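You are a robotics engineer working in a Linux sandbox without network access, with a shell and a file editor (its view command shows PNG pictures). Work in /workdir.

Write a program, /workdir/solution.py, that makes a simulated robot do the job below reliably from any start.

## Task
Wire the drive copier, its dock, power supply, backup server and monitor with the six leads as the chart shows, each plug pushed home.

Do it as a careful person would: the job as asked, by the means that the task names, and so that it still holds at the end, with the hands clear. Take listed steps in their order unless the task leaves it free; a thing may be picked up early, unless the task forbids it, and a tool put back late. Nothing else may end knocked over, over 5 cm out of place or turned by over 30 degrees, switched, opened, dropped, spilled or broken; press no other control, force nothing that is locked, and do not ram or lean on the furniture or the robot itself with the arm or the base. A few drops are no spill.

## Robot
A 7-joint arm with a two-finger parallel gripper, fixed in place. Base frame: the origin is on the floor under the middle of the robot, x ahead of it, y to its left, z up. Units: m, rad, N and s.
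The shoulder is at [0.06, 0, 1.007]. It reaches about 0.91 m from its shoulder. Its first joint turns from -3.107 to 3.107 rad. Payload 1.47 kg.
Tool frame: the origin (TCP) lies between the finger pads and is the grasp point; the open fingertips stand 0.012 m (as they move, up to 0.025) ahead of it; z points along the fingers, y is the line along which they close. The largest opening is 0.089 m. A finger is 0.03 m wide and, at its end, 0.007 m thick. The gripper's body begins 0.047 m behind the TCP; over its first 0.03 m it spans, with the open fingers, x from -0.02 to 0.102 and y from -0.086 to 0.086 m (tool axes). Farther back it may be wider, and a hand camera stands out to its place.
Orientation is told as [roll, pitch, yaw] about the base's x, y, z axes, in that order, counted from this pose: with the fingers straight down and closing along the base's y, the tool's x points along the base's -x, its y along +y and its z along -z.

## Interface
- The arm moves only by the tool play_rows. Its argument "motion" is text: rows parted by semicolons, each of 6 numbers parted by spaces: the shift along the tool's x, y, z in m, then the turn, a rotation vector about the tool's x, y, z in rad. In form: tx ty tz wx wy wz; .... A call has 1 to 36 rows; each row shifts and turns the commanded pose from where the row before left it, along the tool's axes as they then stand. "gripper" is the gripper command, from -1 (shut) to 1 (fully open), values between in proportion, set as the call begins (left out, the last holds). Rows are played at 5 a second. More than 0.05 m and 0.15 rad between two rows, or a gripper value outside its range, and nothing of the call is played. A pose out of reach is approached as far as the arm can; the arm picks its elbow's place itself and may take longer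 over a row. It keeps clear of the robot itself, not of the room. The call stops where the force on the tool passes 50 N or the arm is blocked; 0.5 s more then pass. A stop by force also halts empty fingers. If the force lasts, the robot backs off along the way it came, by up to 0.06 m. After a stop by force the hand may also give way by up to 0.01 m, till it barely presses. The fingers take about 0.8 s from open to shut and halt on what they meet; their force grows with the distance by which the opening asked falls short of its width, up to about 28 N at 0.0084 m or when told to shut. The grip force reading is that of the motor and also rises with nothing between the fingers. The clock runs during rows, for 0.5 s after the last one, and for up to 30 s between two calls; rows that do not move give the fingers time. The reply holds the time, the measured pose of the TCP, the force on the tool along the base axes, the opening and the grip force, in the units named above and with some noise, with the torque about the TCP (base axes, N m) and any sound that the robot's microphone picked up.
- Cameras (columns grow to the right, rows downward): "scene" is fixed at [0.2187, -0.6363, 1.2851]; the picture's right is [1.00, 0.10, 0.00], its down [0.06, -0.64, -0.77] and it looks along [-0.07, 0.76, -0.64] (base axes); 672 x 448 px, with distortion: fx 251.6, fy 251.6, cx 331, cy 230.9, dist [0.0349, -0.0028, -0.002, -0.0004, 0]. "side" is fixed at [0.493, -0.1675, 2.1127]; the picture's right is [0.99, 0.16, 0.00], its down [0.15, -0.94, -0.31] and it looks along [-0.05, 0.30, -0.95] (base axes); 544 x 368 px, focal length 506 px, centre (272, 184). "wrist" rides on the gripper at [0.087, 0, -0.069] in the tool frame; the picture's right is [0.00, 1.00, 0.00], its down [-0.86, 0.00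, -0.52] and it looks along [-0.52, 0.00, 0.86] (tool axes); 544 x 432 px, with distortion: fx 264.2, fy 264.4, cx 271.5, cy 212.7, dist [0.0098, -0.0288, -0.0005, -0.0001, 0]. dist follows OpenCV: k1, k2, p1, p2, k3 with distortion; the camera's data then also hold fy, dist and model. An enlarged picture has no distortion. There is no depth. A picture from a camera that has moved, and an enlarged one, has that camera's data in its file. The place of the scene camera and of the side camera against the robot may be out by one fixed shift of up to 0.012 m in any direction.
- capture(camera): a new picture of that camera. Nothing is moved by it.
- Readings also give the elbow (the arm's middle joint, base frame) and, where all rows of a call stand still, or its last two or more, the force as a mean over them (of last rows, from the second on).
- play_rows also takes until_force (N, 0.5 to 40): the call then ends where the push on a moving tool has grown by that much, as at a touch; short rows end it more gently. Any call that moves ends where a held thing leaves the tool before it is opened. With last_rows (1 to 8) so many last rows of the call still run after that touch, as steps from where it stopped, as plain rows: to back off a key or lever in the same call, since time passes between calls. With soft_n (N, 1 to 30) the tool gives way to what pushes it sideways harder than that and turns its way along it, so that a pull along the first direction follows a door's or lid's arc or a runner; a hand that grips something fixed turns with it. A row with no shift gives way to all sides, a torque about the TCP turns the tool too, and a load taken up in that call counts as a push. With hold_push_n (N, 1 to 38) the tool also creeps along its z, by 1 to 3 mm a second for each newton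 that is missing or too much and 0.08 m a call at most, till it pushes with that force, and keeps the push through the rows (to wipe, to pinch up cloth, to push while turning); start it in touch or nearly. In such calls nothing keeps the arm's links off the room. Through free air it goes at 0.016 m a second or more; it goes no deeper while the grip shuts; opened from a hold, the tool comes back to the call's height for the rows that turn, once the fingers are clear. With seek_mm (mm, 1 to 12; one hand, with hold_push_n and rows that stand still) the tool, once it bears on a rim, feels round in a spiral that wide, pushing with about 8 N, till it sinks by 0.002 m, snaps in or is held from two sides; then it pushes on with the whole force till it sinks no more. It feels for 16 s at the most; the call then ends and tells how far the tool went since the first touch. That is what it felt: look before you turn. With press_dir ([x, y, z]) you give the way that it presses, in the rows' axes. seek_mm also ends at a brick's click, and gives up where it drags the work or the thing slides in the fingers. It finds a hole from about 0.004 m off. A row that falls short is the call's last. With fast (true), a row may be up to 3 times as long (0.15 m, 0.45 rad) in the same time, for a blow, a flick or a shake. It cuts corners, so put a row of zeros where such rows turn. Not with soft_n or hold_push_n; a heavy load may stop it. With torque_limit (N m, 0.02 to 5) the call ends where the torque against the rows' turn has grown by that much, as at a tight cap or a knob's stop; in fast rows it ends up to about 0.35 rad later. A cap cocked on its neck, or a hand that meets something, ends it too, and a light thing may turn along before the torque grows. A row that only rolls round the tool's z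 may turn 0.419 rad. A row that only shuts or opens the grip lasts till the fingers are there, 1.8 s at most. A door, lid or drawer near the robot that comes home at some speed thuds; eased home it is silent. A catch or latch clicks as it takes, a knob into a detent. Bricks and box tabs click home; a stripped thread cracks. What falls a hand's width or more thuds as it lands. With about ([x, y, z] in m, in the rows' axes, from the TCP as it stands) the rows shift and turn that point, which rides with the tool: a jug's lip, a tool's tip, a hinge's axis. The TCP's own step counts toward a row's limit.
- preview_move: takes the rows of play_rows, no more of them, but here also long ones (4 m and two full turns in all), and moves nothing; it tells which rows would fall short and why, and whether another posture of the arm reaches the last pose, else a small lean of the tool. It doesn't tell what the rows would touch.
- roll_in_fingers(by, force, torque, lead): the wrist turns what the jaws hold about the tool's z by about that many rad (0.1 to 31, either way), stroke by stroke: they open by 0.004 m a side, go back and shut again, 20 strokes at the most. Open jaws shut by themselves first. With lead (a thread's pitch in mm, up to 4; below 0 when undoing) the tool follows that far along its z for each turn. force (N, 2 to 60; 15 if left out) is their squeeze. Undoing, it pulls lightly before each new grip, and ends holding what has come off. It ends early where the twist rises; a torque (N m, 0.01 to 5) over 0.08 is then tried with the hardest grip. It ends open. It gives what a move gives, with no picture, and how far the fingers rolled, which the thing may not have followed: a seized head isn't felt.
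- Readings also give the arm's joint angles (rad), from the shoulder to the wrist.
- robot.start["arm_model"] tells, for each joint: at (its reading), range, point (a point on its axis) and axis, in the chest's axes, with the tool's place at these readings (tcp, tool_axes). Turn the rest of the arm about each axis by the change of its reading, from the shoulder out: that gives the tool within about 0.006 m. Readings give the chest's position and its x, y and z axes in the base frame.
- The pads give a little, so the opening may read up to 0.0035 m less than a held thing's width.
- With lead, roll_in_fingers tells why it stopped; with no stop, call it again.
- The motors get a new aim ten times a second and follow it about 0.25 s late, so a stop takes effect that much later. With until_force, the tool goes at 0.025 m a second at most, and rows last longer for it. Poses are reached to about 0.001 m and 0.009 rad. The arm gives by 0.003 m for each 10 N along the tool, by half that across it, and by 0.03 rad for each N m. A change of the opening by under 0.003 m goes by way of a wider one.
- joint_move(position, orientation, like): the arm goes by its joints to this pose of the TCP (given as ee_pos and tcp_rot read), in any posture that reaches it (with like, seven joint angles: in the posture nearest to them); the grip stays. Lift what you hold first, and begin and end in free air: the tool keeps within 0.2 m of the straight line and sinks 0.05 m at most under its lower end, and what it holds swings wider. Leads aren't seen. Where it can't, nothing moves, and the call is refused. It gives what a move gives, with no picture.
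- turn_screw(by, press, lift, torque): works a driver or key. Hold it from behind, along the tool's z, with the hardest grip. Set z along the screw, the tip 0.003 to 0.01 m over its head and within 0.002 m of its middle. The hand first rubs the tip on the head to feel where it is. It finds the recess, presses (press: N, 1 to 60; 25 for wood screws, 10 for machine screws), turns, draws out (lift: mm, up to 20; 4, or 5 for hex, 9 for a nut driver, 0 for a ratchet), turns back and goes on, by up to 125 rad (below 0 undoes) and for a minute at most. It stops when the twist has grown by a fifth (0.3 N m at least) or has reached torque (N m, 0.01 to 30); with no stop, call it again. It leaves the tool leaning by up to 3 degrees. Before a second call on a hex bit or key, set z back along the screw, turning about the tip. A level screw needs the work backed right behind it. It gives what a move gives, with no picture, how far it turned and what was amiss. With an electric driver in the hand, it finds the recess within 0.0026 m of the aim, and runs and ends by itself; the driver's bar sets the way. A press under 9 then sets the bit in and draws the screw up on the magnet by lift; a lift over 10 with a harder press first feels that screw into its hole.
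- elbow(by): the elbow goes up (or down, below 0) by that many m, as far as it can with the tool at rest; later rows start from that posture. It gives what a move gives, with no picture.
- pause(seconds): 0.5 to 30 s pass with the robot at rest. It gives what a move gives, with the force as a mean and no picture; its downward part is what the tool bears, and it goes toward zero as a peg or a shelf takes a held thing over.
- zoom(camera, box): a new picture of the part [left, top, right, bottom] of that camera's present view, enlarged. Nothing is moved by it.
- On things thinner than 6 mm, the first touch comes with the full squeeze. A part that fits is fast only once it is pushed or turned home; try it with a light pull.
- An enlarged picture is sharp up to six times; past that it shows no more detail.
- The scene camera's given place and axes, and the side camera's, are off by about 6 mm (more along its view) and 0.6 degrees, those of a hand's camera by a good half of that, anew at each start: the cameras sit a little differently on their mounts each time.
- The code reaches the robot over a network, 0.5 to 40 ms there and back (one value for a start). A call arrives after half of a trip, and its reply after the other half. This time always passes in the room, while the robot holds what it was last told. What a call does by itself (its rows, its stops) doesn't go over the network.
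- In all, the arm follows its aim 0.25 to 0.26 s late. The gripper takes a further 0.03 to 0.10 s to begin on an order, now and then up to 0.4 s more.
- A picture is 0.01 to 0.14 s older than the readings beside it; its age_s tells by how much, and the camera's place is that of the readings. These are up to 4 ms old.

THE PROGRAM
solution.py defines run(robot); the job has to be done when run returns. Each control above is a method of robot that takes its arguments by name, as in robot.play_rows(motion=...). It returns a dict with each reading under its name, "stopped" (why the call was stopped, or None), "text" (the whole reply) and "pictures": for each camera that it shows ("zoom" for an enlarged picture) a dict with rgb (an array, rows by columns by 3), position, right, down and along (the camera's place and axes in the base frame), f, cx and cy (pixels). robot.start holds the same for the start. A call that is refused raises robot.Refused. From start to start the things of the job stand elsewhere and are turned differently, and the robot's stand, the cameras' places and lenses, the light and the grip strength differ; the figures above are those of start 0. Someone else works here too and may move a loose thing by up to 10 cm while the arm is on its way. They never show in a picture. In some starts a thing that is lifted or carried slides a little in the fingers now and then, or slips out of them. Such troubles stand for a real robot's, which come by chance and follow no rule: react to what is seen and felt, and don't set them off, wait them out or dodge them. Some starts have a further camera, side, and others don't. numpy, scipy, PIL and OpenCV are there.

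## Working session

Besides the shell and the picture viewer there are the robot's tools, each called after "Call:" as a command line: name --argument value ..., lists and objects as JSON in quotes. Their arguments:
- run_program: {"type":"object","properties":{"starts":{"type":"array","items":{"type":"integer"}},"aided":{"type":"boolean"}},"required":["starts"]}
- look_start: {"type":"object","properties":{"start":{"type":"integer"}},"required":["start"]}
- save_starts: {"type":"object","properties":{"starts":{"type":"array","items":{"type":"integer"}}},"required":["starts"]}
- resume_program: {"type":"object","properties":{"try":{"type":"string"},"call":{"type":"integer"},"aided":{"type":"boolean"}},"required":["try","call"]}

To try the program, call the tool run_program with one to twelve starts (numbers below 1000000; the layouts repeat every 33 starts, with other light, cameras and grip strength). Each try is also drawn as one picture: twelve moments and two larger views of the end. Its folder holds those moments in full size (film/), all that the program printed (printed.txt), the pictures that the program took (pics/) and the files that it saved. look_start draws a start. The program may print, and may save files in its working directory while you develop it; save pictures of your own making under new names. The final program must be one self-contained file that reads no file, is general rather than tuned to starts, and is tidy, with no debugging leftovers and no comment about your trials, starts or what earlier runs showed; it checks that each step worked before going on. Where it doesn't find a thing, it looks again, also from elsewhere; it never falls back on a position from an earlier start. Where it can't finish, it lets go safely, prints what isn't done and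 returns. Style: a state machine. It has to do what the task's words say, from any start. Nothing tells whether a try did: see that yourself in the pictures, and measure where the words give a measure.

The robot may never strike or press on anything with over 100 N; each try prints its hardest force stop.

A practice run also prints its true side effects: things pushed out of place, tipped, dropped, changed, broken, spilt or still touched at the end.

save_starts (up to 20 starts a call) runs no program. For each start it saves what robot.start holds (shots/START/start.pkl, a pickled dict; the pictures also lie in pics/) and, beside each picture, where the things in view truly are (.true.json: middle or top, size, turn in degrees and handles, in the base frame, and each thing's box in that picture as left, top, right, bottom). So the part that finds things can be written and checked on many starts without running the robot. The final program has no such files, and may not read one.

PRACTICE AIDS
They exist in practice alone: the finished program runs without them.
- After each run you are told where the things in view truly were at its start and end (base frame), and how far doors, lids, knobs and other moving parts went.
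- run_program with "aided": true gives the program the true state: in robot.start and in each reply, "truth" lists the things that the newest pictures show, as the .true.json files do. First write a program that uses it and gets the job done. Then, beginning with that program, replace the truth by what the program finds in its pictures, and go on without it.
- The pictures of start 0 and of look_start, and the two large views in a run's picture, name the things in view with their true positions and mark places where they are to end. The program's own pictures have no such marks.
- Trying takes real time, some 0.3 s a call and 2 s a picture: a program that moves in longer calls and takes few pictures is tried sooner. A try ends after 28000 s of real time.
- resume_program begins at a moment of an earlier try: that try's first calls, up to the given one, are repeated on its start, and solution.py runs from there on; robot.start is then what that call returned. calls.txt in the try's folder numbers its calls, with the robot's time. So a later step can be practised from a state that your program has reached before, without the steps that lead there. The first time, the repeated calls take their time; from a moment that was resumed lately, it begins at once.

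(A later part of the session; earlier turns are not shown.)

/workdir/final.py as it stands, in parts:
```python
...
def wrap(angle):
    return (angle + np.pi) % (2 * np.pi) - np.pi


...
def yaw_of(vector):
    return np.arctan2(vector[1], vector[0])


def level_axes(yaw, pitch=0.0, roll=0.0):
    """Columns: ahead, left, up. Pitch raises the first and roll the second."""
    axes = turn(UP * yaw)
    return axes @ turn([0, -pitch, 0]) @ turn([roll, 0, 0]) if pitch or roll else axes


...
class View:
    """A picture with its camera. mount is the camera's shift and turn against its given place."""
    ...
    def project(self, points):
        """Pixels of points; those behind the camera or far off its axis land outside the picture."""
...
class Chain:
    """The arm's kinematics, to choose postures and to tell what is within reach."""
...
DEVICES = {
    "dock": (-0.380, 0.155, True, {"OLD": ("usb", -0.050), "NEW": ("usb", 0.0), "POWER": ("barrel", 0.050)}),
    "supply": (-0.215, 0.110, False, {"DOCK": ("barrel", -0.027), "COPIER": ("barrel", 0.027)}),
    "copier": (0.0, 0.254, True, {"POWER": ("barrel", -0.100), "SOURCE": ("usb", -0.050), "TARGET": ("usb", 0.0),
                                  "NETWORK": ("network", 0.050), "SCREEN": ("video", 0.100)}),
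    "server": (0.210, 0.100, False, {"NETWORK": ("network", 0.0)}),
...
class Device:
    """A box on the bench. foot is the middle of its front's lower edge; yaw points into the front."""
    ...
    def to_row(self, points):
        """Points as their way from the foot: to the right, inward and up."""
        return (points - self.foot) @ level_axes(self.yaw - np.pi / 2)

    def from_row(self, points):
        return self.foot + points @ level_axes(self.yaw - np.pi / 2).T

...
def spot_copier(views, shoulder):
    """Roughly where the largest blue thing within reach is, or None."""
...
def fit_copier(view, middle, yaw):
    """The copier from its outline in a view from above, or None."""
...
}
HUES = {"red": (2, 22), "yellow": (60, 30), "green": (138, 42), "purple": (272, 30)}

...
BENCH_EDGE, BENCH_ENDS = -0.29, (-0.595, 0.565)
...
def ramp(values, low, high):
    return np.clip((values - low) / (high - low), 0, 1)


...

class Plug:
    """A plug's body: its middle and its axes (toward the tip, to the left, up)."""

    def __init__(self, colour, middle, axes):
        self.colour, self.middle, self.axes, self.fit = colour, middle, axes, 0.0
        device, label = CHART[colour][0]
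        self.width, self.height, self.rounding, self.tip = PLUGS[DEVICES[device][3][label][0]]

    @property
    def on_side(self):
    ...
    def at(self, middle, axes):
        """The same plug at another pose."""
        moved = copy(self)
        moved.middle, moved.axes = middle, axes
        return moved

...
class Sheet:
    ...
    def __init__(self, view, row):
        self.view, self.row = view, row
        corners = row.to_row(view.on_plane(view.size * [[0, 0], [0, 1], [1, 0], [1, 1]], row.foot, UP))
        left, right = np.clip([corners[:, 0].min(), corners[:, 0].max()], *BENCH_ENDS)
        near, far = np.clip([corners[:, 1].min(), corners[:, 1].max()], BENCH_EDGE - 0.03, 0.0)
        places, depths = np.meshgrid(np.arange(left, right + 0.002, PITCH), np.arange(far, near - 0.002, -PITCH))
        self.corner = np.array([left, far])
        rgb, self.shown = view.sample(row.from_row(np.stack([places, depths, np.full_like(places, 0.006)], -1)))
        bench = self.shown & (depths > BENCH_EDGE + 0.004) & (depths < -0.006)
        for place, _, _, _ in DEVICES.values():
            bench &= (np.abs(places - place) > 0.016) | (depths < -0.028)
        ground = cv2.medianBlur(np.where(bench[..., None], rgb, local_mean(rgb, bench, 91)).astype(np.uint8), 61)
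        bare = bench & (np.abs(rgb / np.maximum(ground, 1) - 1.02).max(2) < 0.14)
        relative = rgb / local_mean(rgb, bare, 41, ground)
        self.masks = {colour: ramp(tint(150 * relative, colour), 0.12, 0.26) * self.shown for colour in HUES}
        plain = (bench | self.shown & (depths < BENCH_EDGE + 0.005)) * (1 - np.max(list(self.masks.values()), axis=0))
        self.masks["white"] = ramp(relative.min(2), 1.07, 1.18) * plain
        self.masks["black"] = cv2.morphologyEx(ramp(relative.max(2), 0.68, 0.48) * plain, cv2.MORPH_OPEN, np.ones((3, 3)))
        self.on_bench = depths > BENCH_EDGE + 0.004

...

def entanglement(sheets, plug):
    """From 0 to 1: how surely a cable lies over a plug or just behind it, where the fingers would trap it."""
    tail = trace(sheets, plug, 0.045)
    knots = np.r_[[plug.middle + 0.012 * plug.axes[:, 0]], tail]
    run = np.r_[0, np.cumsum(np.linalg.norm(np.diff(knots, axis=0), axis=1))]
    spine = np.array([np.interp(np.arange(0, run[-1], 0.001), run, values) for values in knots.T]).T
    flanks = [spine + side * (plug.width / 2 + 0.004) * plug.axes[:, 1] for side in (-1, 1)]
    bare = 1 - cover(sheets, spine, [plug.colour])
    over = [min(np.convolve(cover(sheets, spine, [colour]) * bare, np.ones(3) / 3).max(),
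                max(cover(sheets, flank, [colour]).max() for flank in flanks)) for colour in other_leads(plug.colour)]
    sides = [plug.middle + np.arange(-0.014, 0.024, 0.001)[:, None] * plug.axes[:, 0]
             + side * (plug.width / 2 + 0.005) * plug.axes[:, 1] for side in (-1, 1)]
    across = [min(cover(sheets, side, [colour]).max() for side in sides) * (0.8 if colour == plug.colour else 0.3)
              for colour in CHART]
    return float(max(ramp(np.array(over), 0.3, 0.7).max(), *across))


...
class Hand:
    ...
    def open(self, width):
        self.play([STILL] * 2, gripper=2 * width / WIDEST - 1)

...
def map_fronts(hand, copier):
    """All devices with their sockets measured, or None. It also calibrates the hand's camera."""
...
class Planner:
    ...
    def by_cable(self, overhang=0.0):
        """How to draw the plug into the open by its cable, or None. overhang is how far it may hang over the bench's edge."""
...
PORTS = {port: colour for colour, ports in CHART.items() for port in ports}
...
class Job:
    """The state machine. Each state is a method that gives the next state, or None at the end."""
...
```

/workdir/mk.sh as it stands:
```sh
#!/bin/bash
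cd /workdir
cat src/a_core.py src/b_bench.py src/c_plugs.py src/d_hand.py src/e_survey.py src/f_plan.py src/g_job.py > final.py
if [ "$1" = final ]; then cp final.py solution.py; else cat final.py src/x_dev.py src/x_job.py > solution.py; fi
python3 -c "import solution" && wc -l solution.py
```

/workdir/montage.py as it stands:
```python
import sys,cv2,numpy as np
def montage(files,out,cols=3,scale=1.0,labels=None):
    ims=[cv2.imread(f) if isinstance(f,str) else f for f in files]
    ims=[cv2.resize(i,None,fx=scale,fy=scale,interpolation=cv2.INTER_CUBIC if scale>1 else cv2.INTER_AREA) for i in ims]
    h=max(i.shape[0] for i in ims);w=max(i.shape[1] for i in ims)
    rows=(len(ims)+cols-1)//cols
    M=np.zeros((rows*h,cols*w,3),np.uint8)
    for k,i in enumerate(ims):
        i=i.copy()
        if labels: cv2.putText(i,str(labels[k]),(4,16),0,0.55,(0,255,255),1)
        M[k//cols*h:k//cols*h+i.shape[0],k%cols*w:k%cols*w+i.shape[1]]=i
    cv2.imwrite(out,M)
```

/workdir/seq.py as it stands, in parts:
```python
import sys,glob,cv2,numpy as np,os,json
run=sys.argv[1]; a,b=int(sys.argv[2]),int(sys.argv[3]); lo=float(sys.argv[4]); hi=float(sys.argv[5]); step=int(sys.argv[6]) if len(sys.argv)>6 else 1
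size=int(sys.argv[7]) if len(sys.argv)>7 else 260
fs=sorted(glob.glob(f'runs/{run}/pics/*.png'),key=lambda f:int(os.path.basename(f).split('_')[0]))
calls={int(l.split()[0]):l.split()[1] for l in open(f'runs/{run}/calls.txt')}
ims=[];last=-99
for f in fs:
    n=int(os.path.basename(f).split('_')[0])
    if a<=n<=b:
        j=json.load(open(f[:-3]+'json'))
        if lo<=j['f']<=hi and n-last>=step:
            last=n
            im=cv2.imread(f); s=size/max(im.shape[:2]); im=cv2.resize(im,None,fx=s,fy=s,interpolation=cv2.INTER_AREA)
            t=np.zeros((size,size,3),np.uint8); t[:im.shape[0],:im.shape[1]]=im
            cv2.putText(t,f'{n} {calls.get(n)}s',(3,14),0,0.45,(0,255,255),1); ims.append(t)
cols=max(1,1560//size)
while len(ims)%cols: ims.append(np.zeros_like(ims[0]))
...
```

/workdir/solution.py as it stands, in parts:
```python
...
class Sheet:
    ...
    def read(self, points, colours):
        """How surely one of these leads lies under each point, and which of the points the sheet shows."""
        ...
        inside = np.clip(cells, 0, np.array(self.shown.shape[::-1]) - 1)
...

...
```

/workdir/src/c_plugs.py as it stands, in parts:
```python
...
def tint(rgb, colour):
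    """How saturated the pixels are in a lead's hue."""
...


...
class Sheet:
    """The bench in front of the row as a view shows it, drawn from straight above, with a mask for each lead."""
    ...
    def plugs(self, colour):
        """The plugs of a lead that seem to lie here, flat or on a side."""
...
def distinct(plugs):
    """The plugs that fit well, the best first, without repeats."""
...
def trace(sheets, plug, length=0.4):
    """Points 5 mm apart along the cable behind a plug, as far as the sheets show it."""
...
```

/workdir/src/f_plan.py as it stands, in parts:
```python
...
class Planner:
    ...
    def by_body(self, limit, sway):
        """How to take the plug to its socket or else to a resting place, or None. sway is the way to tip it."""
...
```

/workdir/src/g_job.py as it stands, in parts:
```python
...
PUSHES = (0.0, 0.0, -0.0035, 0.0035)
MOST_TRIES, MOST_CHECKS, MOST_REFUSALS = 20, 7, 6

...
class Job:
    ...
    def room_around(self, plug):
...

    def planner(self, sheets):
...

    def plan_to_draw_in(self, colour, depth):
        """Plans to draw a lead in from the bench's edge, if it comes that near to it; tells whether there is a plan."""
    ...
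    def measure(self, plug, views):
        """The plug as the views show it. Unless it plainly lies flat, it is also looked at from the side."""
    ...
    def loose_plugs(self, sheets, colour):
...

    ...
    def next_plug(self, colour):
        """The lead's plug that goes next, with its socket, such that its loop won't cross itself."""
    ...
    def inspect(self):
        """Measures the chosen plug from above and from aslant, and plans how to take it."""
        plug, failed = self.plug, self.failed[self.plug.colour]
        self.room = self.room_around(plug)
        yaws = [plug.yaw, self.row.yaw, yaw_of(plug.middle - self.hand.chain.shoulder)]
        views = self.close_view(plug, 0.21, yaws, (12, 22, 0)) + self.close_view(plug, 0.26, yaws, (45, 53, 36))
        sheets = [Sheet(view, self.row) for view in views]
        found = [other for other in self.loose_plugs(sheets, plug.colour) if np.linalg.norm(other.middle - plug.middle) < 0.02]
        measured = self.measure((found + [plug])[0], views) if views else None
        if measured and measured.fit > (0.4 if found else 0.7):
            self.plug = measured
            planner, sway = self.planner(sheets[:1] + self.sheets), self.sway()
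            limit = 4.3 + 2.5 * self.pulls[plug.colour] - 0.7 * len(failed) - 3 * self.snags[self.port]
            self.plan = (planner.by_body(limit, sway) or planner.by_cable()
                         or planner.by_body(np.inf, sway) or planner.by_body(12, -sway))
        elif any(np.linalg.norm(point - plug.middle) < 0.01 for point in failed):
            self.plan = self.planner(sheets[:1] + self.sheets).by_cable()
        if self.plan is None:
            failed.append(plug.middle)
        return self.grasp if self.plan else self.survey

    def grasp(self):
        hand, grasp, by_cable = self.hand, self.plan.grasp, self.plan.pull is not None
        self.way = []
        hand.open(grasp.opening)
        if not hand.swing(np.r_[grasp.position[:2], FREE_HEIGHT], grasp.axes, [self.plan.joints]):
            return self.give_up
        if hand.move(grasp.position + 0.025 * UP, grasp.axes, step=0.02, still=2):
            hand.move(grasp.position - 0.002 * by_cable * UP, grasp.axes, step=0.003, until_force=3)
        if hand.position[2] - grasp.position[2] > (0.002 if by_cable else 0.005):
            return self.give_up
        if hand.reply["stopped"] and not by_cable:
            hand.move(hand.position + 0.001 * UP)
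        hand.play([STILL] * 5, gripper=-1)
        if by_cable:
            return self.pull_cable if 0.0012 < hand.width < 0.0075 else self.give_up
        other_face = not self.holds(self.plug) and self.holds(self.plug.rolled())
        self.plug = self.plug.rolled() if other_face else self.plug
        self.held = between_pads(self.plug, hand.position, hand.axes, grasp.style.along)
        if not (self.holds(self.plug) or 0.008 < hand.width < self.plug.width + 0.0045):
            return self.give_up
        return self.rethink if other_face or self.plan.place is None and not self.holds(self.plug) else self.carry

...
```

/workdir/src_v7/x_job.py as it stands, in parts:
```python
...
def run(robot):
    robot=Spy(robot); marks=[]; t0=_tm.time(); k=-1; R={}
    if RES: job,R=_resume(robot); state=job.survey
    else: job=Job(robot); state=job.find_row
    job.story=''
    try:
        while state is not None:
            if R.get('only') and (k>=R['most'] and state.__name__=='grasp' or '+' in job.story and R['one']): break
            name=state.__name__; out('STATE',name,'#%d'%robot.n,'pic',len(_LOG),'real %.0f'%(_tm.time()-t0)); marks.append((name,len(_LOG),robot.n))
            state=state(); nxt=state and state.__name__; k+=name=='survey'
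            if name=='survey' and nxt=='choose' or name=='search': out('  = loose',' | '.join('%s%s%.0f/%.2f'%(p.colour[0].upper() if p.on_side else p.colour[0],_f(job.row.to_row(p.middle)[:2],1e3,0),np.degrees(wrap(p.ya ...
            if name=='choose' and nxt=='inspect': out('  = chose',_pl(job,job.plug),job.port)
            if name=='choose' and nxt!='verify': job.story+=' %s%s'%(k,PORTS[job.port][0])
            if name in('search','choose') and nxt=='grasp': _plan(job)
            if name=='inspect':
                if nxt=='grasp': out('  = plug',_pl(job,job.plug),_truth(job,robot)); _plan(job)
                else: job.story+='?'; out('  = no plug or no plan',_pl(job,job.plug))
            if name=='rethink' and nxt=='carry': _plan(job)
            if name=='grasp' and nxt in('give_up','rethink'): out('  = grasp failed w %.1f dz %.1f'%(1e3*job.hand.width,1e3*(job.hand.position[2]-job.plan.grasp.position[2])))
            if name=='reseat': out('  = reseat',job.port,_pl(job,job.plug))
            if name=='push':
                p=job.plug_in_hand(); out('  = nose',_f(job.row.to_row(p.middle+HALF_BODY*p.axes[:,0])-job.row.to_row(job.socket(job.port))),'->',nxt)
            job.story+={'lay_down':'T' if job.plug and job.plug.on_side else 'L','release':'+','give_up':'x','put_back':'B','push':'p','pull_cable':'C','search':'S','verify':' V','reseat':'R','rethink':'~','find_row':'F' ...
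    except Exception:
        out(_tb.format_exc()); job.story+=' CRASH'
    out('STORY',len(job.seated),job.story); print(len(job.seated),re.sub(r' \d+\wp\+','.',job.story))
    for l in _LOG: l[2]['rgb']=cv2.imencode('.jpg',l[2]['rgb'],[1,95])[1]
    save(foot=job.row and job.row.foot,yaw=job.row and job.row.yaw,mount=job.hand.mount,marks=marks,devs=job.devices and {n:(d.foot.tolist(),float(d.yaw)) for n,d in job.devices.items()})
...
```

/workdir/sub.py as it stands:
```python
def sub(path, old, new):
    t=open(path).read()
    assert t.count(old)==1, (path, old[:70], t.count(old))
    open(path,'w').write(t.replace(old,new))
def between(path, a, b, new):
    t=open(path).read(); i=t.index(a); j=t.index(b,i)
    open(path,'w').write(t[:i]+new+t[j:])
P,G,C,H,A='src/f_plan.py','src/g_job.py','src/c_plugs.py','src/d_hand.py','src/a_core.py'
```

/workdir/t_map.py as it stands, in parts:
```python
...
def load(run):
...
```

View /workdir/v/a.png

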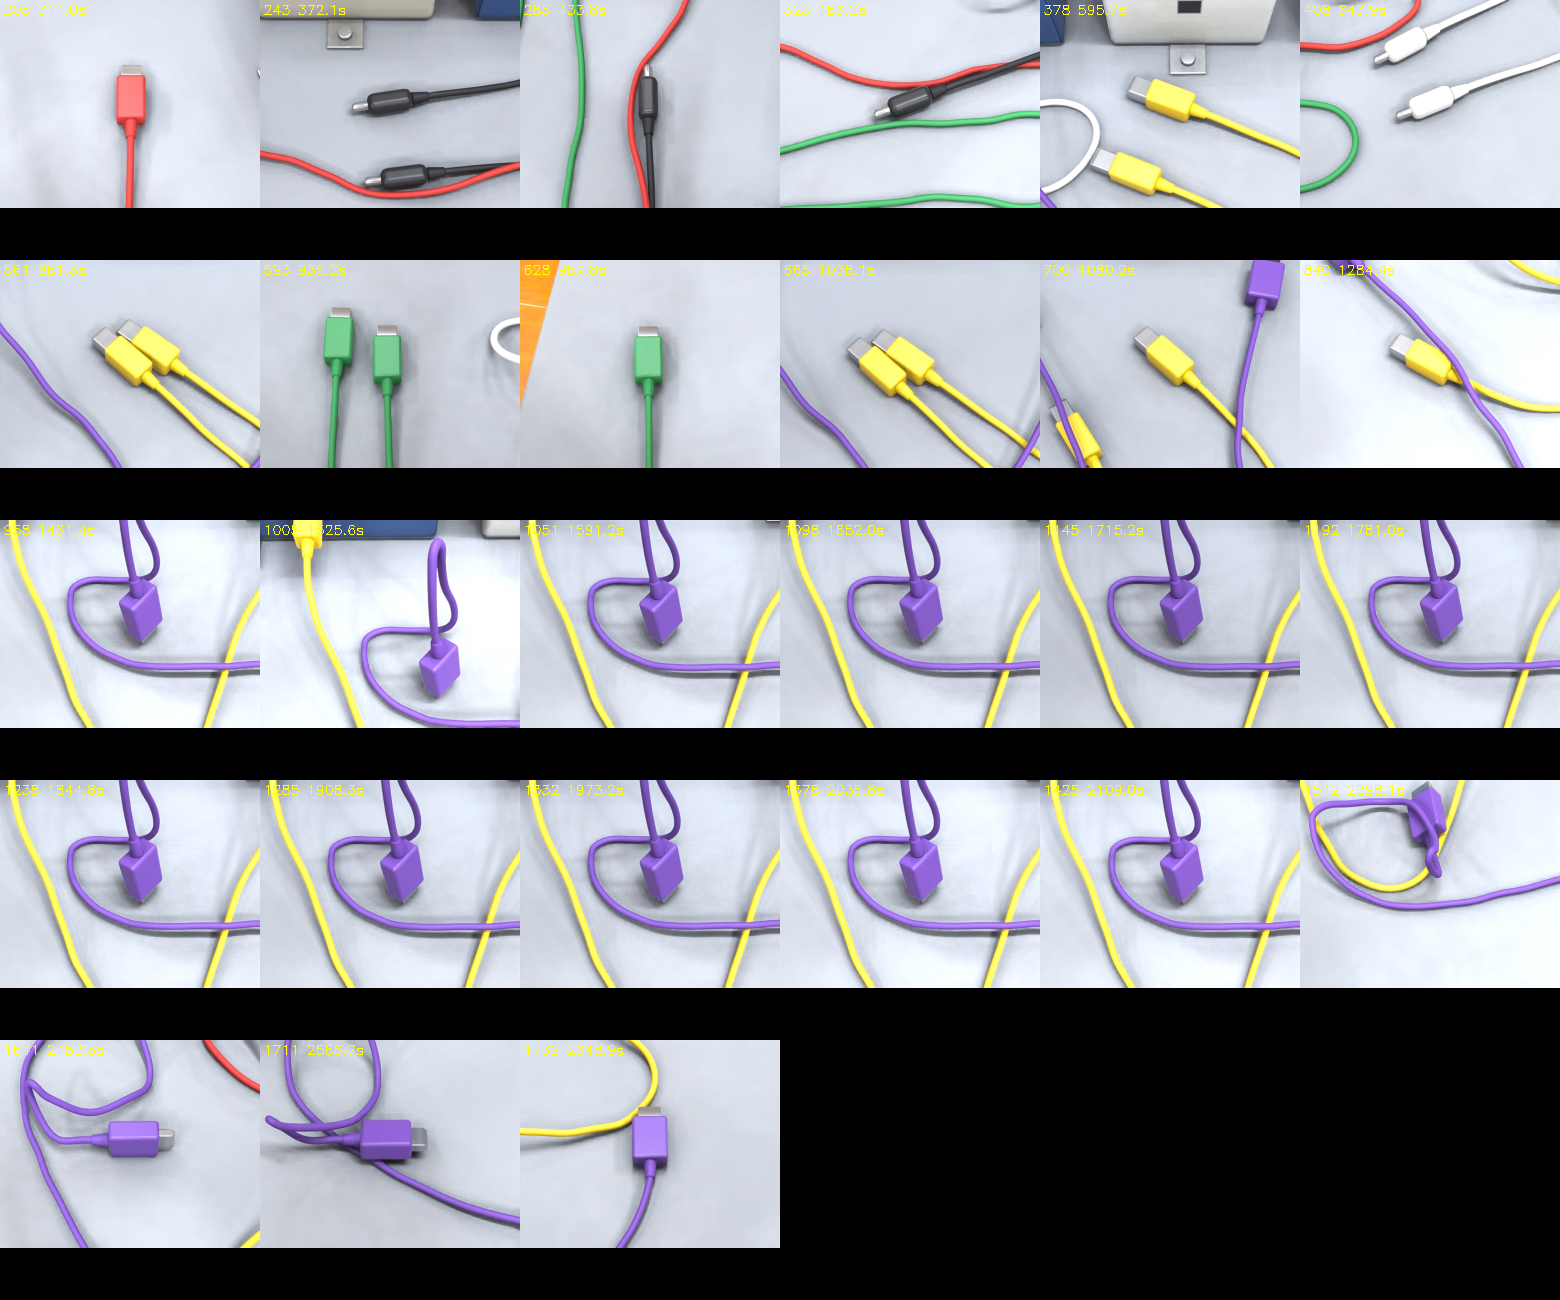

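```bash
cd /workdir && python3 seq.py 031_start203 330 1030 700 900 8 222; cat mkres.py
```

```text
21
# mkres.py RUN:pick[:colour[:most[:one]]] ... : dev build that can resume at these picks (pick 'e' = last verify)
import sys,glob,pickle,re,os,subprocess
subprocess.run('./mk.sh'); RES={}
for a in sys.argv[1:]:
    w=a.split(':'); run=glob.glob('runs/'+w[0])[0]; n=int(run.split('start')[1])
    D=pickle.load(open(run+'/log.pkl','rb')); st=pickle.load(open('shots/%d/start.pkl'%(n if os.path.exists('shots/%d'%n) else n%33),'rb'))
    L=open(run+'/dev.txt').read().split('STATE survey'); k=len(L)-2 if w[1]=='e' else int(w[1]); seated=set()
    for part in L[1:k+1]:
        if 'STATE release' in part: seated.add(eval(re.search(r"\('\w+', '\w+'\)",part.split('= chose')[1])[0]))
    call=int(re.match(r' #(\d+)',L[k+1])[1]); t=float(open(run+'/calls.txt').read().split('\n')[call-1].split()[1])
    RES[t]=dict(model=st['arm_model'],chest=list(st['chest position']),mount=D['mount'].tolist(),foot=D['foot'].tolist(),yaw=float(D['yaw']),devs=D.get('devs'),seated=sorted(seated),
                only=w[2] if len(w)>2 else '',most=int(w[3]) if len(w)>3 else 99,one=len(w)>4,map=False)
    print(run[5:],'call',call,'t',t,len(seated))
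open('solution.py','a').write('RES=%r\n'%RES)
```

View /workdir/v/a.png

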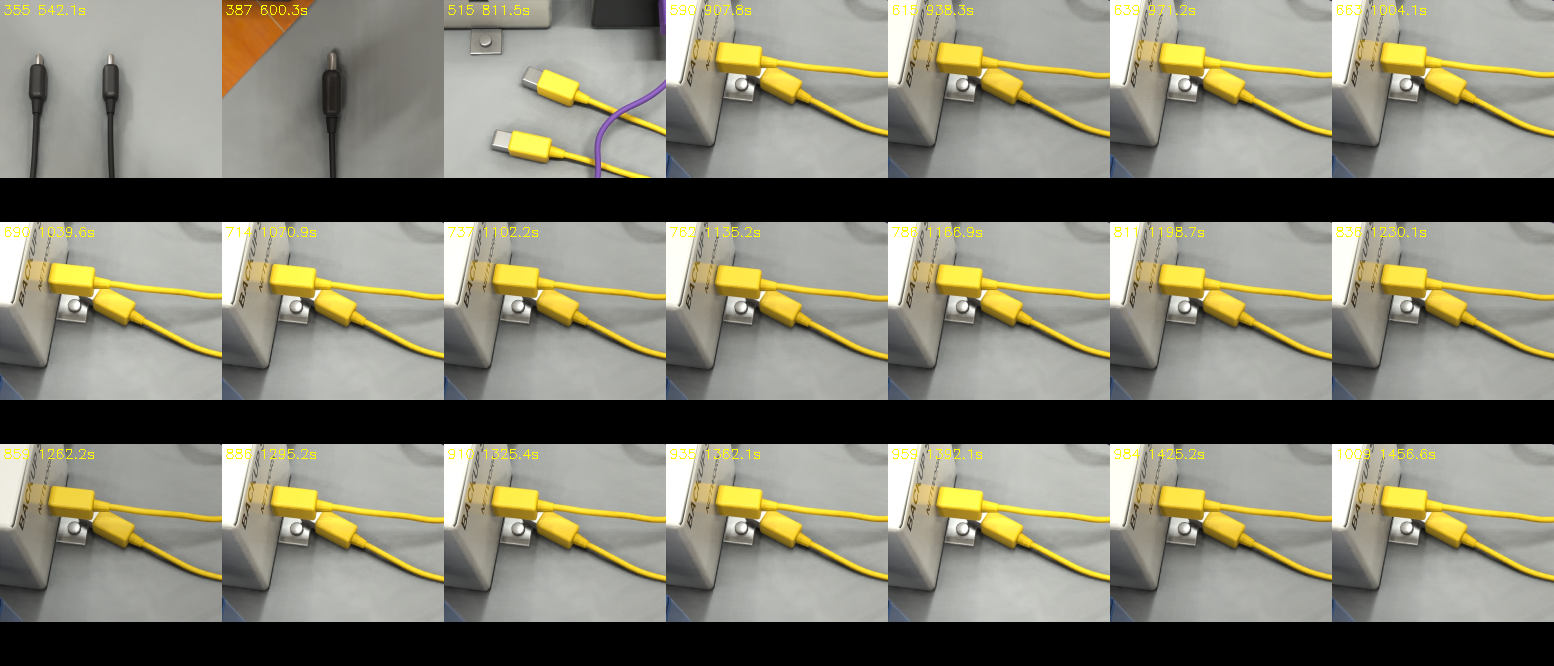

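```bash
cd /workdir && cat > off.py <<'E'
# offline tools for runs of the final build
import sys,glob,os,json,pickle,cv2,numpy as np
import final as S
from final import *
np.set_printoptions(suppress=True,precision=4,linewidth=200)
def pic(run,n):
    f=glob.glob(f'runs/{run}/pics/{n:03d}_*.png')[0]; j=json.load(open(f[:-3]+'json')); j['rgb']=cv2.imread(f)[...,::-1].copy(); return j
def nums(run): return sorted(int(os.path.basename(f).split('_')[0]) for f in glob.glob(f'runs/{run}/pics/*.png'))
def startof(run):
    n=int(run.split('start')[1]); return pickle.load(open('shots/%d/start.pkl'%(n if os.path.exists('shots/%d'%n) else n%33),'rb'))
def mapping(run):
    p=f'runs/{run}/map.pkl'
    if os.path.exists(p): return pickle.load(open(p,'rb'))
    ns=[n for n in nums(run) if n>0]; st=startof(run); sh=Chain(st).shoulder
    caps=[n for n in ns if glob.glob(f'runs/{run}/pics/{n:03d}_wrist.png')]; zs=[n for n in ns if n>caps[-1]][:14]
    v=View(pic(run,caps[-1])); t=spot_copier([v],sh); cop=fit_copier(v,t,yaw_of(t-sh))
    class Hd: mount=np.zeros(6)
    h=Hd(); it=iter(zs)
    S.view_front=lambda hand,dev,side,steep: dev.views.append(View(pic(run,next(it)),hand.mount))
    devs=S.map_fronts(h,cop)
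    R=dict(model=st['arm_model'],chest=list(st['chest position']),mount=h.mount.tolist(),foot=devs['copier'].foot.tolist(),yaw=float(devs['copier'].yaw),devs={n:(d.foot.tolist(),float(d.yaw)) for n,d in devs.items()})
    pickle.dump(R,open(p,'wb')); return R
def job_for(run,missing):
    R=mapping(run); st=startof(run)
    class Rb: start=st
    job=Job(Rb()); job.hand.mount=np.array(R['mount']); job.devices={n:Device(n,*R['devs'][n]) for n in DEVICES}; job.row=job.devices['copier']
    job.seated=set(PORTS)-set(missing); job.plugged=set(job.seated); return job
def view(job,run,n): return View(pic(run,n),job.hand.mount)
def pl(job,p): return '%s %s yaw %.0f pitch %.0f roll %.0f fit %.2f%s'%(p.colour,np.round(1e3*job.row.to_row(p.middle),1),np.degrees(wrap(p.yaw-job.row.yaw)),np.degrees(p.pitch),np.degrees(p.roll),p.fit,' side'*p.on_side)
E
export OMP_NUM_THREADS=1 OPENBLAS_NUM_THREADS=1; python3 - <<'E'
from off import *
for run,a,b in (('031_start203',560,660),('031_start201',930,1010)):
    R=mapping(run); print(R['foot'],R['yaw'],R['mount'])
    print([(n,round(pic(run,n)['f'])) for n in nums(run) if a<=n<=b])
E
```

```text
[0.6389669934757825, 0.3207523468160839, 0.7406020834922589] 0.7853303191310138 [-0.0007952055753239571, 0.0004562478436046275, -0.0036177490907119093, -0.0023635081120098843, 0.005516052659038188, 0.0061195615377646895]
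[(561, 668), (569, 500), (570, 504), (573, 503), (574, 507), (578, 688), (584, 976), (590, 840), (595, 501), (596, 504), (599, 503), (600, 507), (604, 680), (610, 976), (615, 834), (619, 501), (620, 504), (623, 503), (624, 506), (628, 676), (634, 976), (639, 834), (644, 498), (645, 504), (648, 503), (649, 504), (653, 676), (658, 976)]
[0.6745214646062158, 0.21390836575822056, 0.7403258269773547] 0.7850452500426066 [2.625989124007239e-05, 0.001059754597107582, 0.009266611124217722, 0.002495712923313082, -0.0028233016593894452, -0.00022321518472361748]
[(943, 486), (944, 489), (948, 486), (949, 486), (953, 737), (958, 859), (963, 804), (967, 486), (968, 486), (971, 486), (972, 486), (976, 732), (981, 859), (986, 798), (990, 486), (991, 489), (994, 486), (995, 486), (1000, 584), (1005, 866), (1010, 793)]
```

```bash
cd /workdir && export OMP_NUM_THREADS=1 OPENBLAS_NUM_THREADS=1; cat > t_c1.py <<'E'
from off import *
import time
def case(run,missing,scan,close,side):
    job=job_for(run,missing); row=job.row; colour=PORTS[missing[0]]
    job.sheets=[Sheet(view(job,run,n),row) for n in scan]
    job.loose={colour:job.loose_plugs(job.sheets,colour)[:len(missing)]}
    print('loose',[pl(job,p) for p in job.loose[colour]])
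    job.plug,job.port=job.next_plug(colour); plug=job.plug; job.room=job.room_around(plug)
    views=[view(job,run,n) for n in close]; sheets=[Sheet(v,row) for v in views]
    found=[o for o in job.loose_plugs(sheets,colour) if np.linalg.norm(o.middle-plug.middle)<0.02]
    print('found',[pl(job,p) for p in found])
    job.close_view=lambda *a:[view(job,run,n) for n in side]
    m=job.measure((found+[plug])[0],views); print('measured',pl(job,m)); job.plug=m
    P=job.planner(sheets[:1]+job.sheets)
    c=trace(P.sheets,m); print('trace',len(c),np.round(1e3*row.to_row(c[::4])[:,:2]).tolist())
    for name,f in (('body',lambda:P.by_body(np.inf,1)),('cable',P.by_cable)):
        t=time.time(); r=f(); print(name,r is not None,'%.0fs'%(time.time()-t))
    return job,P
if __name__=='__main__':
    case('031_start203',[('copier','NETWORK')],[569,570,573,574],[578,584],[590])
    case('031_start201',[('copier','SCREEN')],[943,944,948,949],[953,958],[963])
E
python3 t_c1.py; python3 - <<'E'
from montage import *
import glob
fs=[glob.glob(f'runs/031_start{r}/pics/{n:03d}_*.png')[0] for r,n in ((203,569),(203,570),(203,578),(203,584),(201,953),(201,963))]
montage(fs,'v/a.png',3,0.6)
E
```

```text
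loose ['yellow [212.1 -39.9   7. ] yaw -23 pitch 0 roll -0 fit 0.69']
found ['yellow [211.7 -40.1   7. ] yaw 158 pitch 0 roll 0 fit 0.74']
measured yellow [211.6 -40.3   7.2] yaw 158 pitch -0 roll -0 fit 0.82
trace 6 [[218.0, -24.0], [211.0, -6.0]]
body False 0s
cable False 0s
loose ['purple [ 309.1 -127.9    6. ] yaw -83 pitch 0 roll -0 fit 0.67']
found []
measured purple [ 309.1 -127.9    6. ] yaw -83 pitch 0 roll -0 fit 0.00
trace 59 [[291.0, -130.0], [271.0, -131.0], [251.0, -131.0], [231.0, -130.0], [211.0, -131.0], [191.0, -131.0], [171.0, -132.0], [151.0, -132.0], [132.0, -131.0], [113.0, -124.0], [96.0, -113.0], [85.0, -96.0], [85.0, -77.0], [103.0, -69.0], [123.0, -67.0]]
body True 0s
cable True 1s
```

View /workdir/v/a.png

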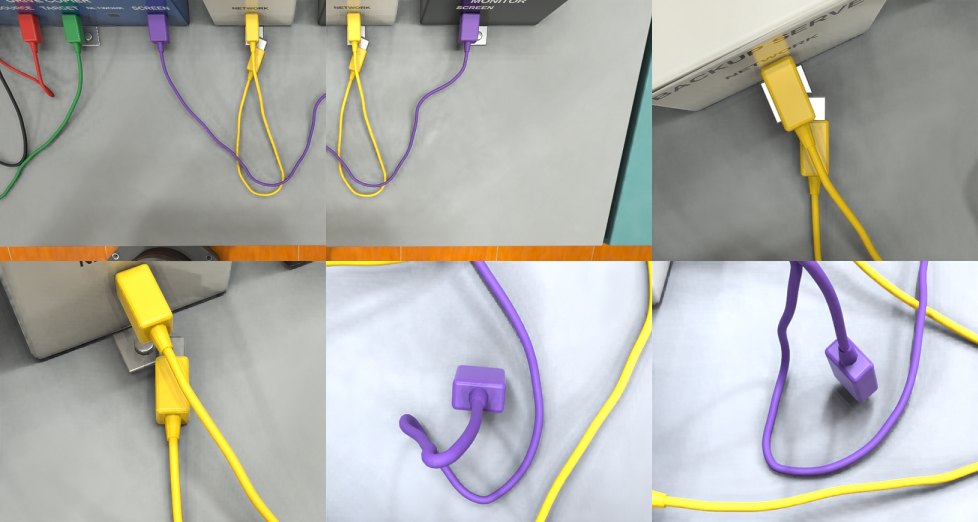

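```bash
cd /workdir && export OMP_NUM_THREADS=1 OPENBLAS_NUM_THREADS=1; python3 - <<'E'
from t_c1 import *
case('031_start201',[('copier','SCREEN')],[967,968,971,972],[976,981],[986])
case('031_start201',[('copier','SCREEN')],[1014,1015,1018,1019],[1023,1028],[1033])
from montage import *
fs=[glob.glob(f'runs/031_start{r}/pics/{n:03d}_*.png')[0] for r,n in ((201,967),(201,968),(201,971),(201,972),(201,976),(201,981))]
montage(fs,'v/a.png',3,0.8)
E
```

```text
loose ['purple [119.6 -99.9   6. ] yaw -127 pitch -0 roll 0 fit 0.58']
found ['purple [125.7 -86.5   6.1] yaw -171 pitch -0 roll -1 fit 0.49']
measured purple [125.8 -84.9   3.2] yaw -168 pitch -16 roll -13 fit 0.22
trace 63 [[122.0, -68.0], [104.0, -68.0], [86.0, -76.0], [86.0, -95.0], [96.0, -113.0], [112.0, -124.0], [131.0, -131.0], [151.0, -133.0], [171.0, -132.0], [190.0, -131.0], [210.0, -130.0], [230.0, -131.0], [250.0, -132.0], [270.0, -131.0], [290.0, -129.0], [307.0, -119.0]]
body True 1s
cable True 1s
loose ['purple [119.3 -99.5   6. ] yaw -127 pitch -0 roll 0 fit 0.58']
found ['purple [126.  -85.9   6.1] yaw -171 pitch -0 roll -1 fit 0.45']
measured purple [126.  -85.2   5.4] yaw -170 pitch -2 roll -7 fit 0.18
trace 63 [[123.0, -68.0], [105.0, -67.0], [87.0, -75.0], [85.0, -94.0], [95.0, -111.0], [110.0, -123.0], [129.0, -131.0], [149.0, -133.0], [169.0, -132.0], [189.0, -131.0], [209.0, -131.0], [229.0, -131.0], [249.0, -131.0], [269.0, -131.0], [289.0, -131.0], [307.0, -137.0]]
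body True 1s
cable True 1s
```

View /workdir/v/a.png

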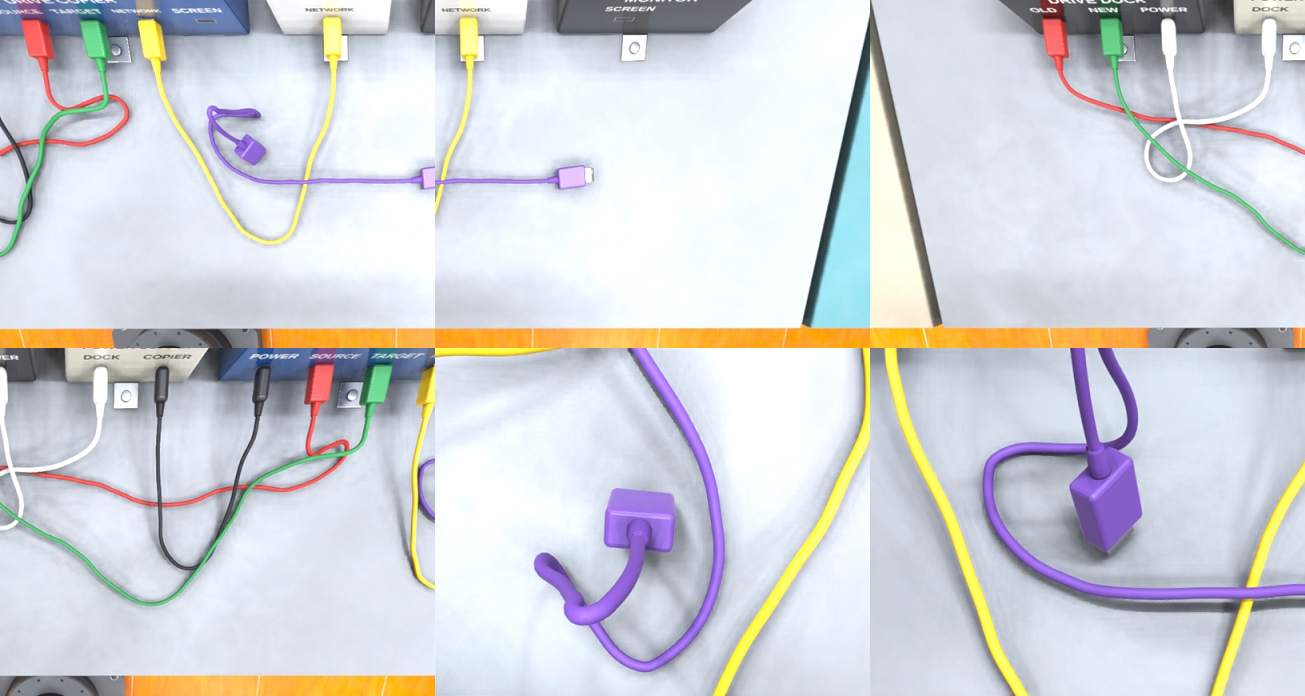

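```bash
cd /workdir && export OMP_NUM_THREADS=1 OPENBLAS_NUM_THREADS=1; python3 - <<'E'
from off import *
run='031_start201'
job=job_for(run,[('copier','SCREEN'),('monitor','SCREEN')])
for scan in ([943,944,948,949],[967,968,971,972],[990,991,994,995],[1014,1015,1018,1019]):
    sh=[Sheet(view(job,run,n),job.row) for n in scan]
    print([pl(job,p) for p in job.loose_plugs(sh,'purple')])
s=Sheet(view(job,run,968),job.row)
print([pl(job,p) for p in s.plugs('purple')])
v=s.view; px=v.project(job.row.from_row(np.array([.309,-.128,.011]))).astype(int); print(px, v.rgb[px[1],px[0]], v.rgb[px[1]+30,px[0]])
m=(s.masks['purple']*255).astype(np.uint8); t=np.clip(tint(v.rgb,'purple')*400,0,255).astype(np.uint8)
from montage import *
x,y=px
montage([cv2.resize(v.rgb[y-50:y+50,x-70:x+70,::-1],None,fx=3,fy=3),cv2.cvtColor(cv2.resize(t[y-50:y+50,x-70:x+70],None,fx=3,fy=3),8),cv2.cvtColor(m,8)],'v/a.png',3)
E
```

```text
['purple [ 309.1 -127.9    6. ] yaw -83 pitch 0 roll -0 fit 0.67', 'purple [119.4 -99.7   6. ] yaw -127 pitch -0 roll 0 fit 0.55']
['purple [119.6 -99.9   6. ] yaw -127 pitch -0 roll 0 fit 0.58']
['purple [119.6 -99.6   6. ] yaw -127 pitch -0 roll 0 fit 0.60', 'purple [ 98.1 -66.5  11. ] yaw 94 pitch -0 roll -1 fit 0.41 side']
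['purple [119.3 -99.5   6. ] yaw -127 pitch -0 roll 0 fit 0.58']
['purple [ 284.3 -131.1   11. ] yaw -84 pitch 0 roll 1 fit 0.31 side']
[170 221] [230 198 255] [235 242 254]
```

View /workdir/v/a.png

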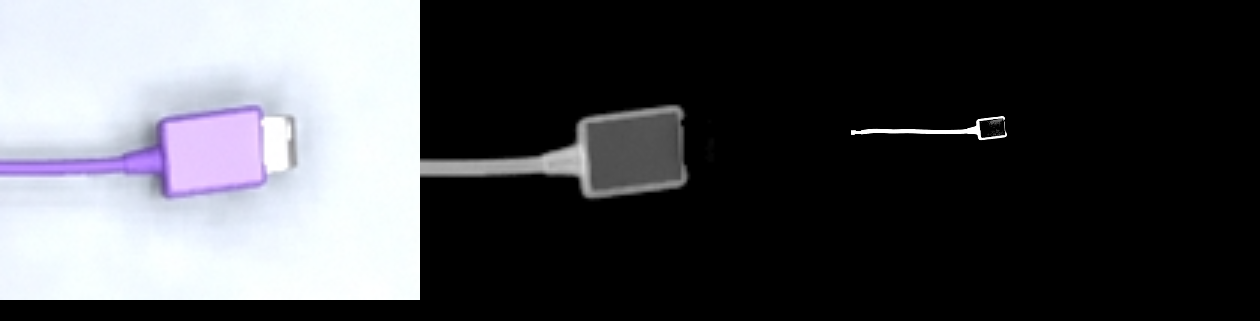

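```bash
cd /workdir && export OMP_NUM_THREADS=1 OPENBLAS_NUM_THREADS=1; cp -r src src_v8; cp final.py final_031.py; python3 - <<'E'
from sub import *
sub(C,'"purple": (272, 30)','"purple": (283, 41)')
sub(C,'''        self.masks = {colour: ramp(tint(150 * relative, colour), 0.12, 0.26) * self.shown for colour in HUES}
''','''        self.masks = {colour: tinted(150 * relative, colour) * self.shown for colour in HUES}
''')
sub(C,'''class Plug:
''','''def tinted(rgb, colour):
    """How surely the pixels belong to a coloured lead. A face that glare has paled counts if its rim is strong."""
    strength = tint(rgb, colour)
    strong = ramp(strength, 0.12, 0.26)
    return np.maximum(strong, np.minimum(ramp(strength, 0.07, 0.13), cv2.morphologyEx(strong, cv2.MORPH_CLOSE, np.ones((23, 23)))))


class Plug:
''')
sub(C,'''def entanglement(''','''def facing_from_cable(sheets, plug):
    """A plug turned the way in which the longest cable leads off behind it."""
    turned = [plug.at(plug.middle, level_axes(plug.yaw + swing)) for swing in np.arange(8) * np.pi / 4]
    return max(turned, key=lambda plug: min(len(trace(sheets, plug)), 30))


def entanglement(''')
between(G,'''        if measured and measured.fit > (0.4 if found else 0.7):''','''    def grasp(self):''','''        sheets = sheets[:1] + self.sheets
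        if measured and measured.fit > (0.4 if found else 0.7):
            self.plug = measured
            planner, sway = self.planner(sheets), self.sway()
            limit = 4.3 + 2.5 * self.pulls[plug.colour] - 0.7 * len(failed) - 3 * self.snags[self.port]
            self.plan = (planner.by_body(limit, sway) or planner.by_cable()
                         or planner.by_body(np.inf, sway) or planner.by_body(12, -sway))
        if self.plan is not None:
            return self.grasp
        again = any(np.linalg.norm(point - plug.middle) < 0.01 for point in failed)
        failed.append(plug.middle)
        return self.stir if again else self.survey

    def stir(self):
        """Plans to move a plug that can't be made out or reached: by the cable behind it, or by any part of its lead."""
        self.plug = facing_from_cable(self.sheets, self.plug)
        self.plan = self.planner(self.sheets).by_cable()
        return self.grasp if self.plan or self.plan_to_draw_in(self.plug.colour, -BENCH_EDGE) else self.search

''')
sub(G,'MOST_TRIES, MOST_CHECKS, MOST_REFUSALS = 20, 7, 6','MOST_TRIES, MOST_CHECKS, MOST_REFUSALS = 30, 7, 6')
E
./mk.sh final; sed -n '/def search(self)/,/def grasp(self)/p' src/g_job.py
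```

```text
1758 solution.py
    def search(self):
        """Looks more closely for a missing plug; failing that, plans to stir its lead."""
        colour, tries = PORTS[self.port], self.tries[self.port]
        self.scan(np.array([-0.37, -0.03, 0.31]) + 0.04 * (tries % 3 - 1), 0.21, 0.38, np.roll((15, 30, 5, 45), tries // 2))
        if self.loose[colour]:
            self.plug = self.loose[colour][0]
            return self.inspect
        if self.plan_to_draw_in(colour, -BENCH_EDGE):
            return self.grasp
        self.failed[colour].append(self.socket(self.port))
        return self.choose

    def inspect(self):
        """Measures the chosen plug from above and from aslant, and plans how to take it."""
        plug, failed = self.plug, self.failed[self.plug.colour]
        self.room = self.room_around(plug)
        yaws = [plug.yaw, self.row.yaw, yaw_of(plug.middle - self.hand.chain.shoulder)]
        views = self.close_view(plug, 0.21, yaws, (12, 22, 0)) + self.close_view(plug, 0.26, yaws, (45, 53, 36))
        sheets = [Sheet(view, self.row) for view in views]
        found = [other for other in self.loose_plugs(sheets, plug.colour) if np.linalg.norm(other.middle - plug.middle) < 0.02]
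        measured = self.measure((found + [plug])[0], views) if views else None
        sheets = sheets[:1] + self.sheets
        if measured and measured.fit > (0.4 if found else 0.7):
            self.plug = measured
            planner, sway = self.planner(sheets), self.sway()
            limit = 4.3 + 2.5 * self.pulls[plug.colour] - 0.7 * len(failed) - 3 * self.snags[self.port]
            self.plan = (planner.by_body(limit, sway) or planner.by_cable()
                         or planner.by_body(np.inf, sway) or planner.by_body(12, -sway))
        if self.plan is not None:
            return self.grasp
        again = any(np.linalg.norm(point - plug.middle) < 0.01 for point in failed)
        failed.append(plug.middle)
        return self.stir if again else self.survey

    def stir(self):
        """Plans to move a plug that can't be made out or reached: by the cable behind it, or by any part of its lead."""
        self.plug = facing_from_cable(self.sheets, self.plug)
        self.plan = self.planner(self.sheets).by_cable()
        return self.grasp if self.plan or self.plan_to_draw_in(self.plug.colour, -BENCH_EDGE) else self.search

    def grasp(self):
```

```bash
cd /workdir && export OMP_NUM_THREADS=1 OPENBLAS_NUM_THREADS=1; python3 - <<'E'
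from sub import *
sub(G,'-BENCH_EDGE) else self.search','-BENCH_EDGE) else self.survey')
E
./mk.sh final; cat > t_c2.py <<'E'
from off import *
def case(run,missing,scan,pick=0):
    job=job_for(run,missing); row=job.row; colour=PORTS[missing[0]]
    job.sheets=[Sheet(view(job,run,n),row) for n in scan]
    job.loose={colour:job.loose_plugs(job.sheets,colour)[:len(missing)]}
    print('loose',[pl(job,p) for p in job.loose[colour]])
    job.plug,job.port=job.loose[colour][pick],missing[0]; job.room=job.room_around(job.plug)
    s=job.stir(); print(s.__name__,pl(job,job.plug),len(trace(job.sheets,job.plug)))
    if job.plan: print('  at',np.round(1e3*row.to_row(job.plan.grasp.plug.middle)),'by',np.round(1e3*row.to_row(row.foot+job.plan.pull)))
case('031_start203',[('copier','NETWORK')],[569,570,573,574])
case('031_start201',[('copier','SCREEN'),('monitor','SCREEN')],[967,968,971,972],-1)
E
python3 t_c2.py
cat > t_reg.py <<'E'
from off import *
import final_031 as O, sys
for run in sys.argv[1:]:
    job=job_for(run,list(PORTS)); ns=[n for n in nums(run) if n>45 and 440<pic(run,n)['f']<540][::5][:16]; same=0
    for n in ns:
        p=pic(run,n); a=Sheet(View(p,job.hand.mount),job.row); b=O.Sheet(O.View(p,job.hand.mount),job.row)
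        for c in HUES:
            A,B=distinct(a.plugs(c)),O.distinct(b.plugs(c))
            for X,Y,t in ((A,B,'new'),(B,A,'old')):
                for x in X:
                    if job.row.to_row(x.middle)[1]>-0.03: continue
                    if not any(np.linalg.norm(x.middle-y.middle)<0.004 and abs(wrap(x.yaw-y.yaw))<0.3 for y in Y): print(run,n,'only',t,pl(job,x))
                    else: same+=0.5
    print(run,'same',same)
E
(python3 t_reg.py 031_start20{0,1,2,3,4,5} > v/r1.txt 2>&1 &  python3 t_reg.py 031_start20{6,7,8,9} 031_start21{0,1} > v/r2.txt 2>&1; wait); cat v/r1.txt v/r2.txt
```

```text
1758 solution.py
loose ['yellow [212.1 -40.    7. ] yaw -23 pitch 0 roll -0 fit 0.67']
grasp yellow [212.1 -40.    7. ] yaw -23 pitch 0 roll 0 fit 0.67 80
  at [192. -94.   2.] by [-139.  -57.    0.]
loose ['purple [ 309.3 -127.8    6. ] yaw -83 pitch 0 roll -0 fit 0.98', 'purple [119.5 -99.9   6. ] yaw -127 pitch -0 roll 0 fit 0.59']
grasp purple [119.5 -99.9   6. ] yaw 8 pitch 0 roll 0 fit 0.59 42
  at [ 145. -131.    2.] by [ 78. -78.   0.]
031_start200 same 21.0
031_start201 same 36.0
031_start202 341 only new green [-237.3 -148.6    6. ] yaw 109 pitch 0 roll 0 fit 0.42
031_start202 341 only old green [-240.3 -149.7    9. ] yaw -66 pitch -0 roll -0 fit 0.47 side
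031_start202 same 40.0
031_start203 same 23.0
031_start204 same 22.0
031_start205 same 21.0
031_start206 same 19.0
031_start207 same 24.0
031_start208 same 19.0
031_start209 190 only new red [-328.8 -142.8    9. ] yaw 84 pitch 0 roll -0 fit 0.40 side
031_start209 same 24.0
031_start210 332 only new red [ -99.  -152.1    9. ] yaw -118 pitch 0 roll -0 fit 0.42 side
031_start210 same 23.0
031_start211 same 19.0
```

```bash
cd /workdir && export OMP_NUM_THREADS=1 OPENBLAS_NUM_THREADS=1; python3 - <<'E'
from sub import *
between(C,'    strength = tint(rgb, colour)','class Plug:','''    strength = tint(rgb, colour)
    strong, pale = ramp(strength, 0.12, 0.26), ramp(strength, 0.07, 0.13) * (rgb.max(2) > 140)
    return np.maximum(strong, np.minimum(pale, cv2.morphologyEx(strong, cv2.MORPH_CLOSE, np.ones((23, 23)))))


''')
sub(C,'''"""How surely the pixels belong to a coloured lead. A face that glare has paled counts if its rim is strong."""''','''"""How surely the pixels belong to a coloured lead, with the bench at 150. A face paled by glare counts inside its rim."""''')
E
./mk.sh final; python3 t_c2.py; python3 t_reg.py 031_start20{2,9} 031_start210
cat > mkres2.py <<'E'
# mkres2.py RUN:call:port,port ... : dev build that can resume runs of the final build
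import sys,subprocess
subprocess.run('./mk.sh')
from off import *
RES={}
for a in sys.argv[1:]:
    run,call,miss=a.split(':'); R=mapping(run); miss=[tuple(m.split('.')) for m in miss.split(',') if m]
    t=float(open(f'runs/{run}/calls.txt').read().split('\n')[int(call)-1].split()[1])
    RES[t]=dict(R,seated=sorted(set(PORTS)-set(miss)),only='',most=99,one=False,map=False)
open('solution.py','a').write('RES=%r\n'%RES)
E
python3 mkres2.py 031_start203:574:copier.NETWORK 031_start201:972:copier.SCREEN,monitor.SCREEN
```

```text
1758 solution.py
loose ['yellow [212.1 -39.9   7. ] yaw -23 pitch 0 roll -0 fit 0.69']
grasp yellow [212.1 -39.9   7. ] yaw -23 pitch 0 roll 0 fit 0.69 80
  at [192. -94.   2.] by [-139.  -57.    0.]
loose ['purple [ 309.3 -127.8    6. ] yaw -83 pitch 0 roll -0 fit 0.97', 'purple [119.5 -99.9   6. ] yaw -127 pitch -0 roll 0 fit 0.59']
grasp purple [119.5 -99.9   6. ] yaw -82 pitch 0 roll 0 fit 0.59 50
  at [ 139. -131.    2.] by [139. -57.   0.]
031_start202 same 41.0
031_start209 190 only new red [-328.8 -142.8    9. ] yaw 84 pitch 0 roll -0 fit 0.40 side
031_start209 same 24.0
031_start210 same 23.0
1867 solution.py
```

```bash
cd /workdir && sed -i "s/if name in('search','choose') and nxt=='grasp'/if name in('search','choose','stir') and nxt=='grasp'/; s/'search':'S',/'search':'S','stir':'Z',/" src/x_job.py && python3 mkres2.py 031_start203:574:copier.NETWORK 031_start201:972:copier.SCREEN,monitor.SCREEN
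```

```text
1867 solution.py
```

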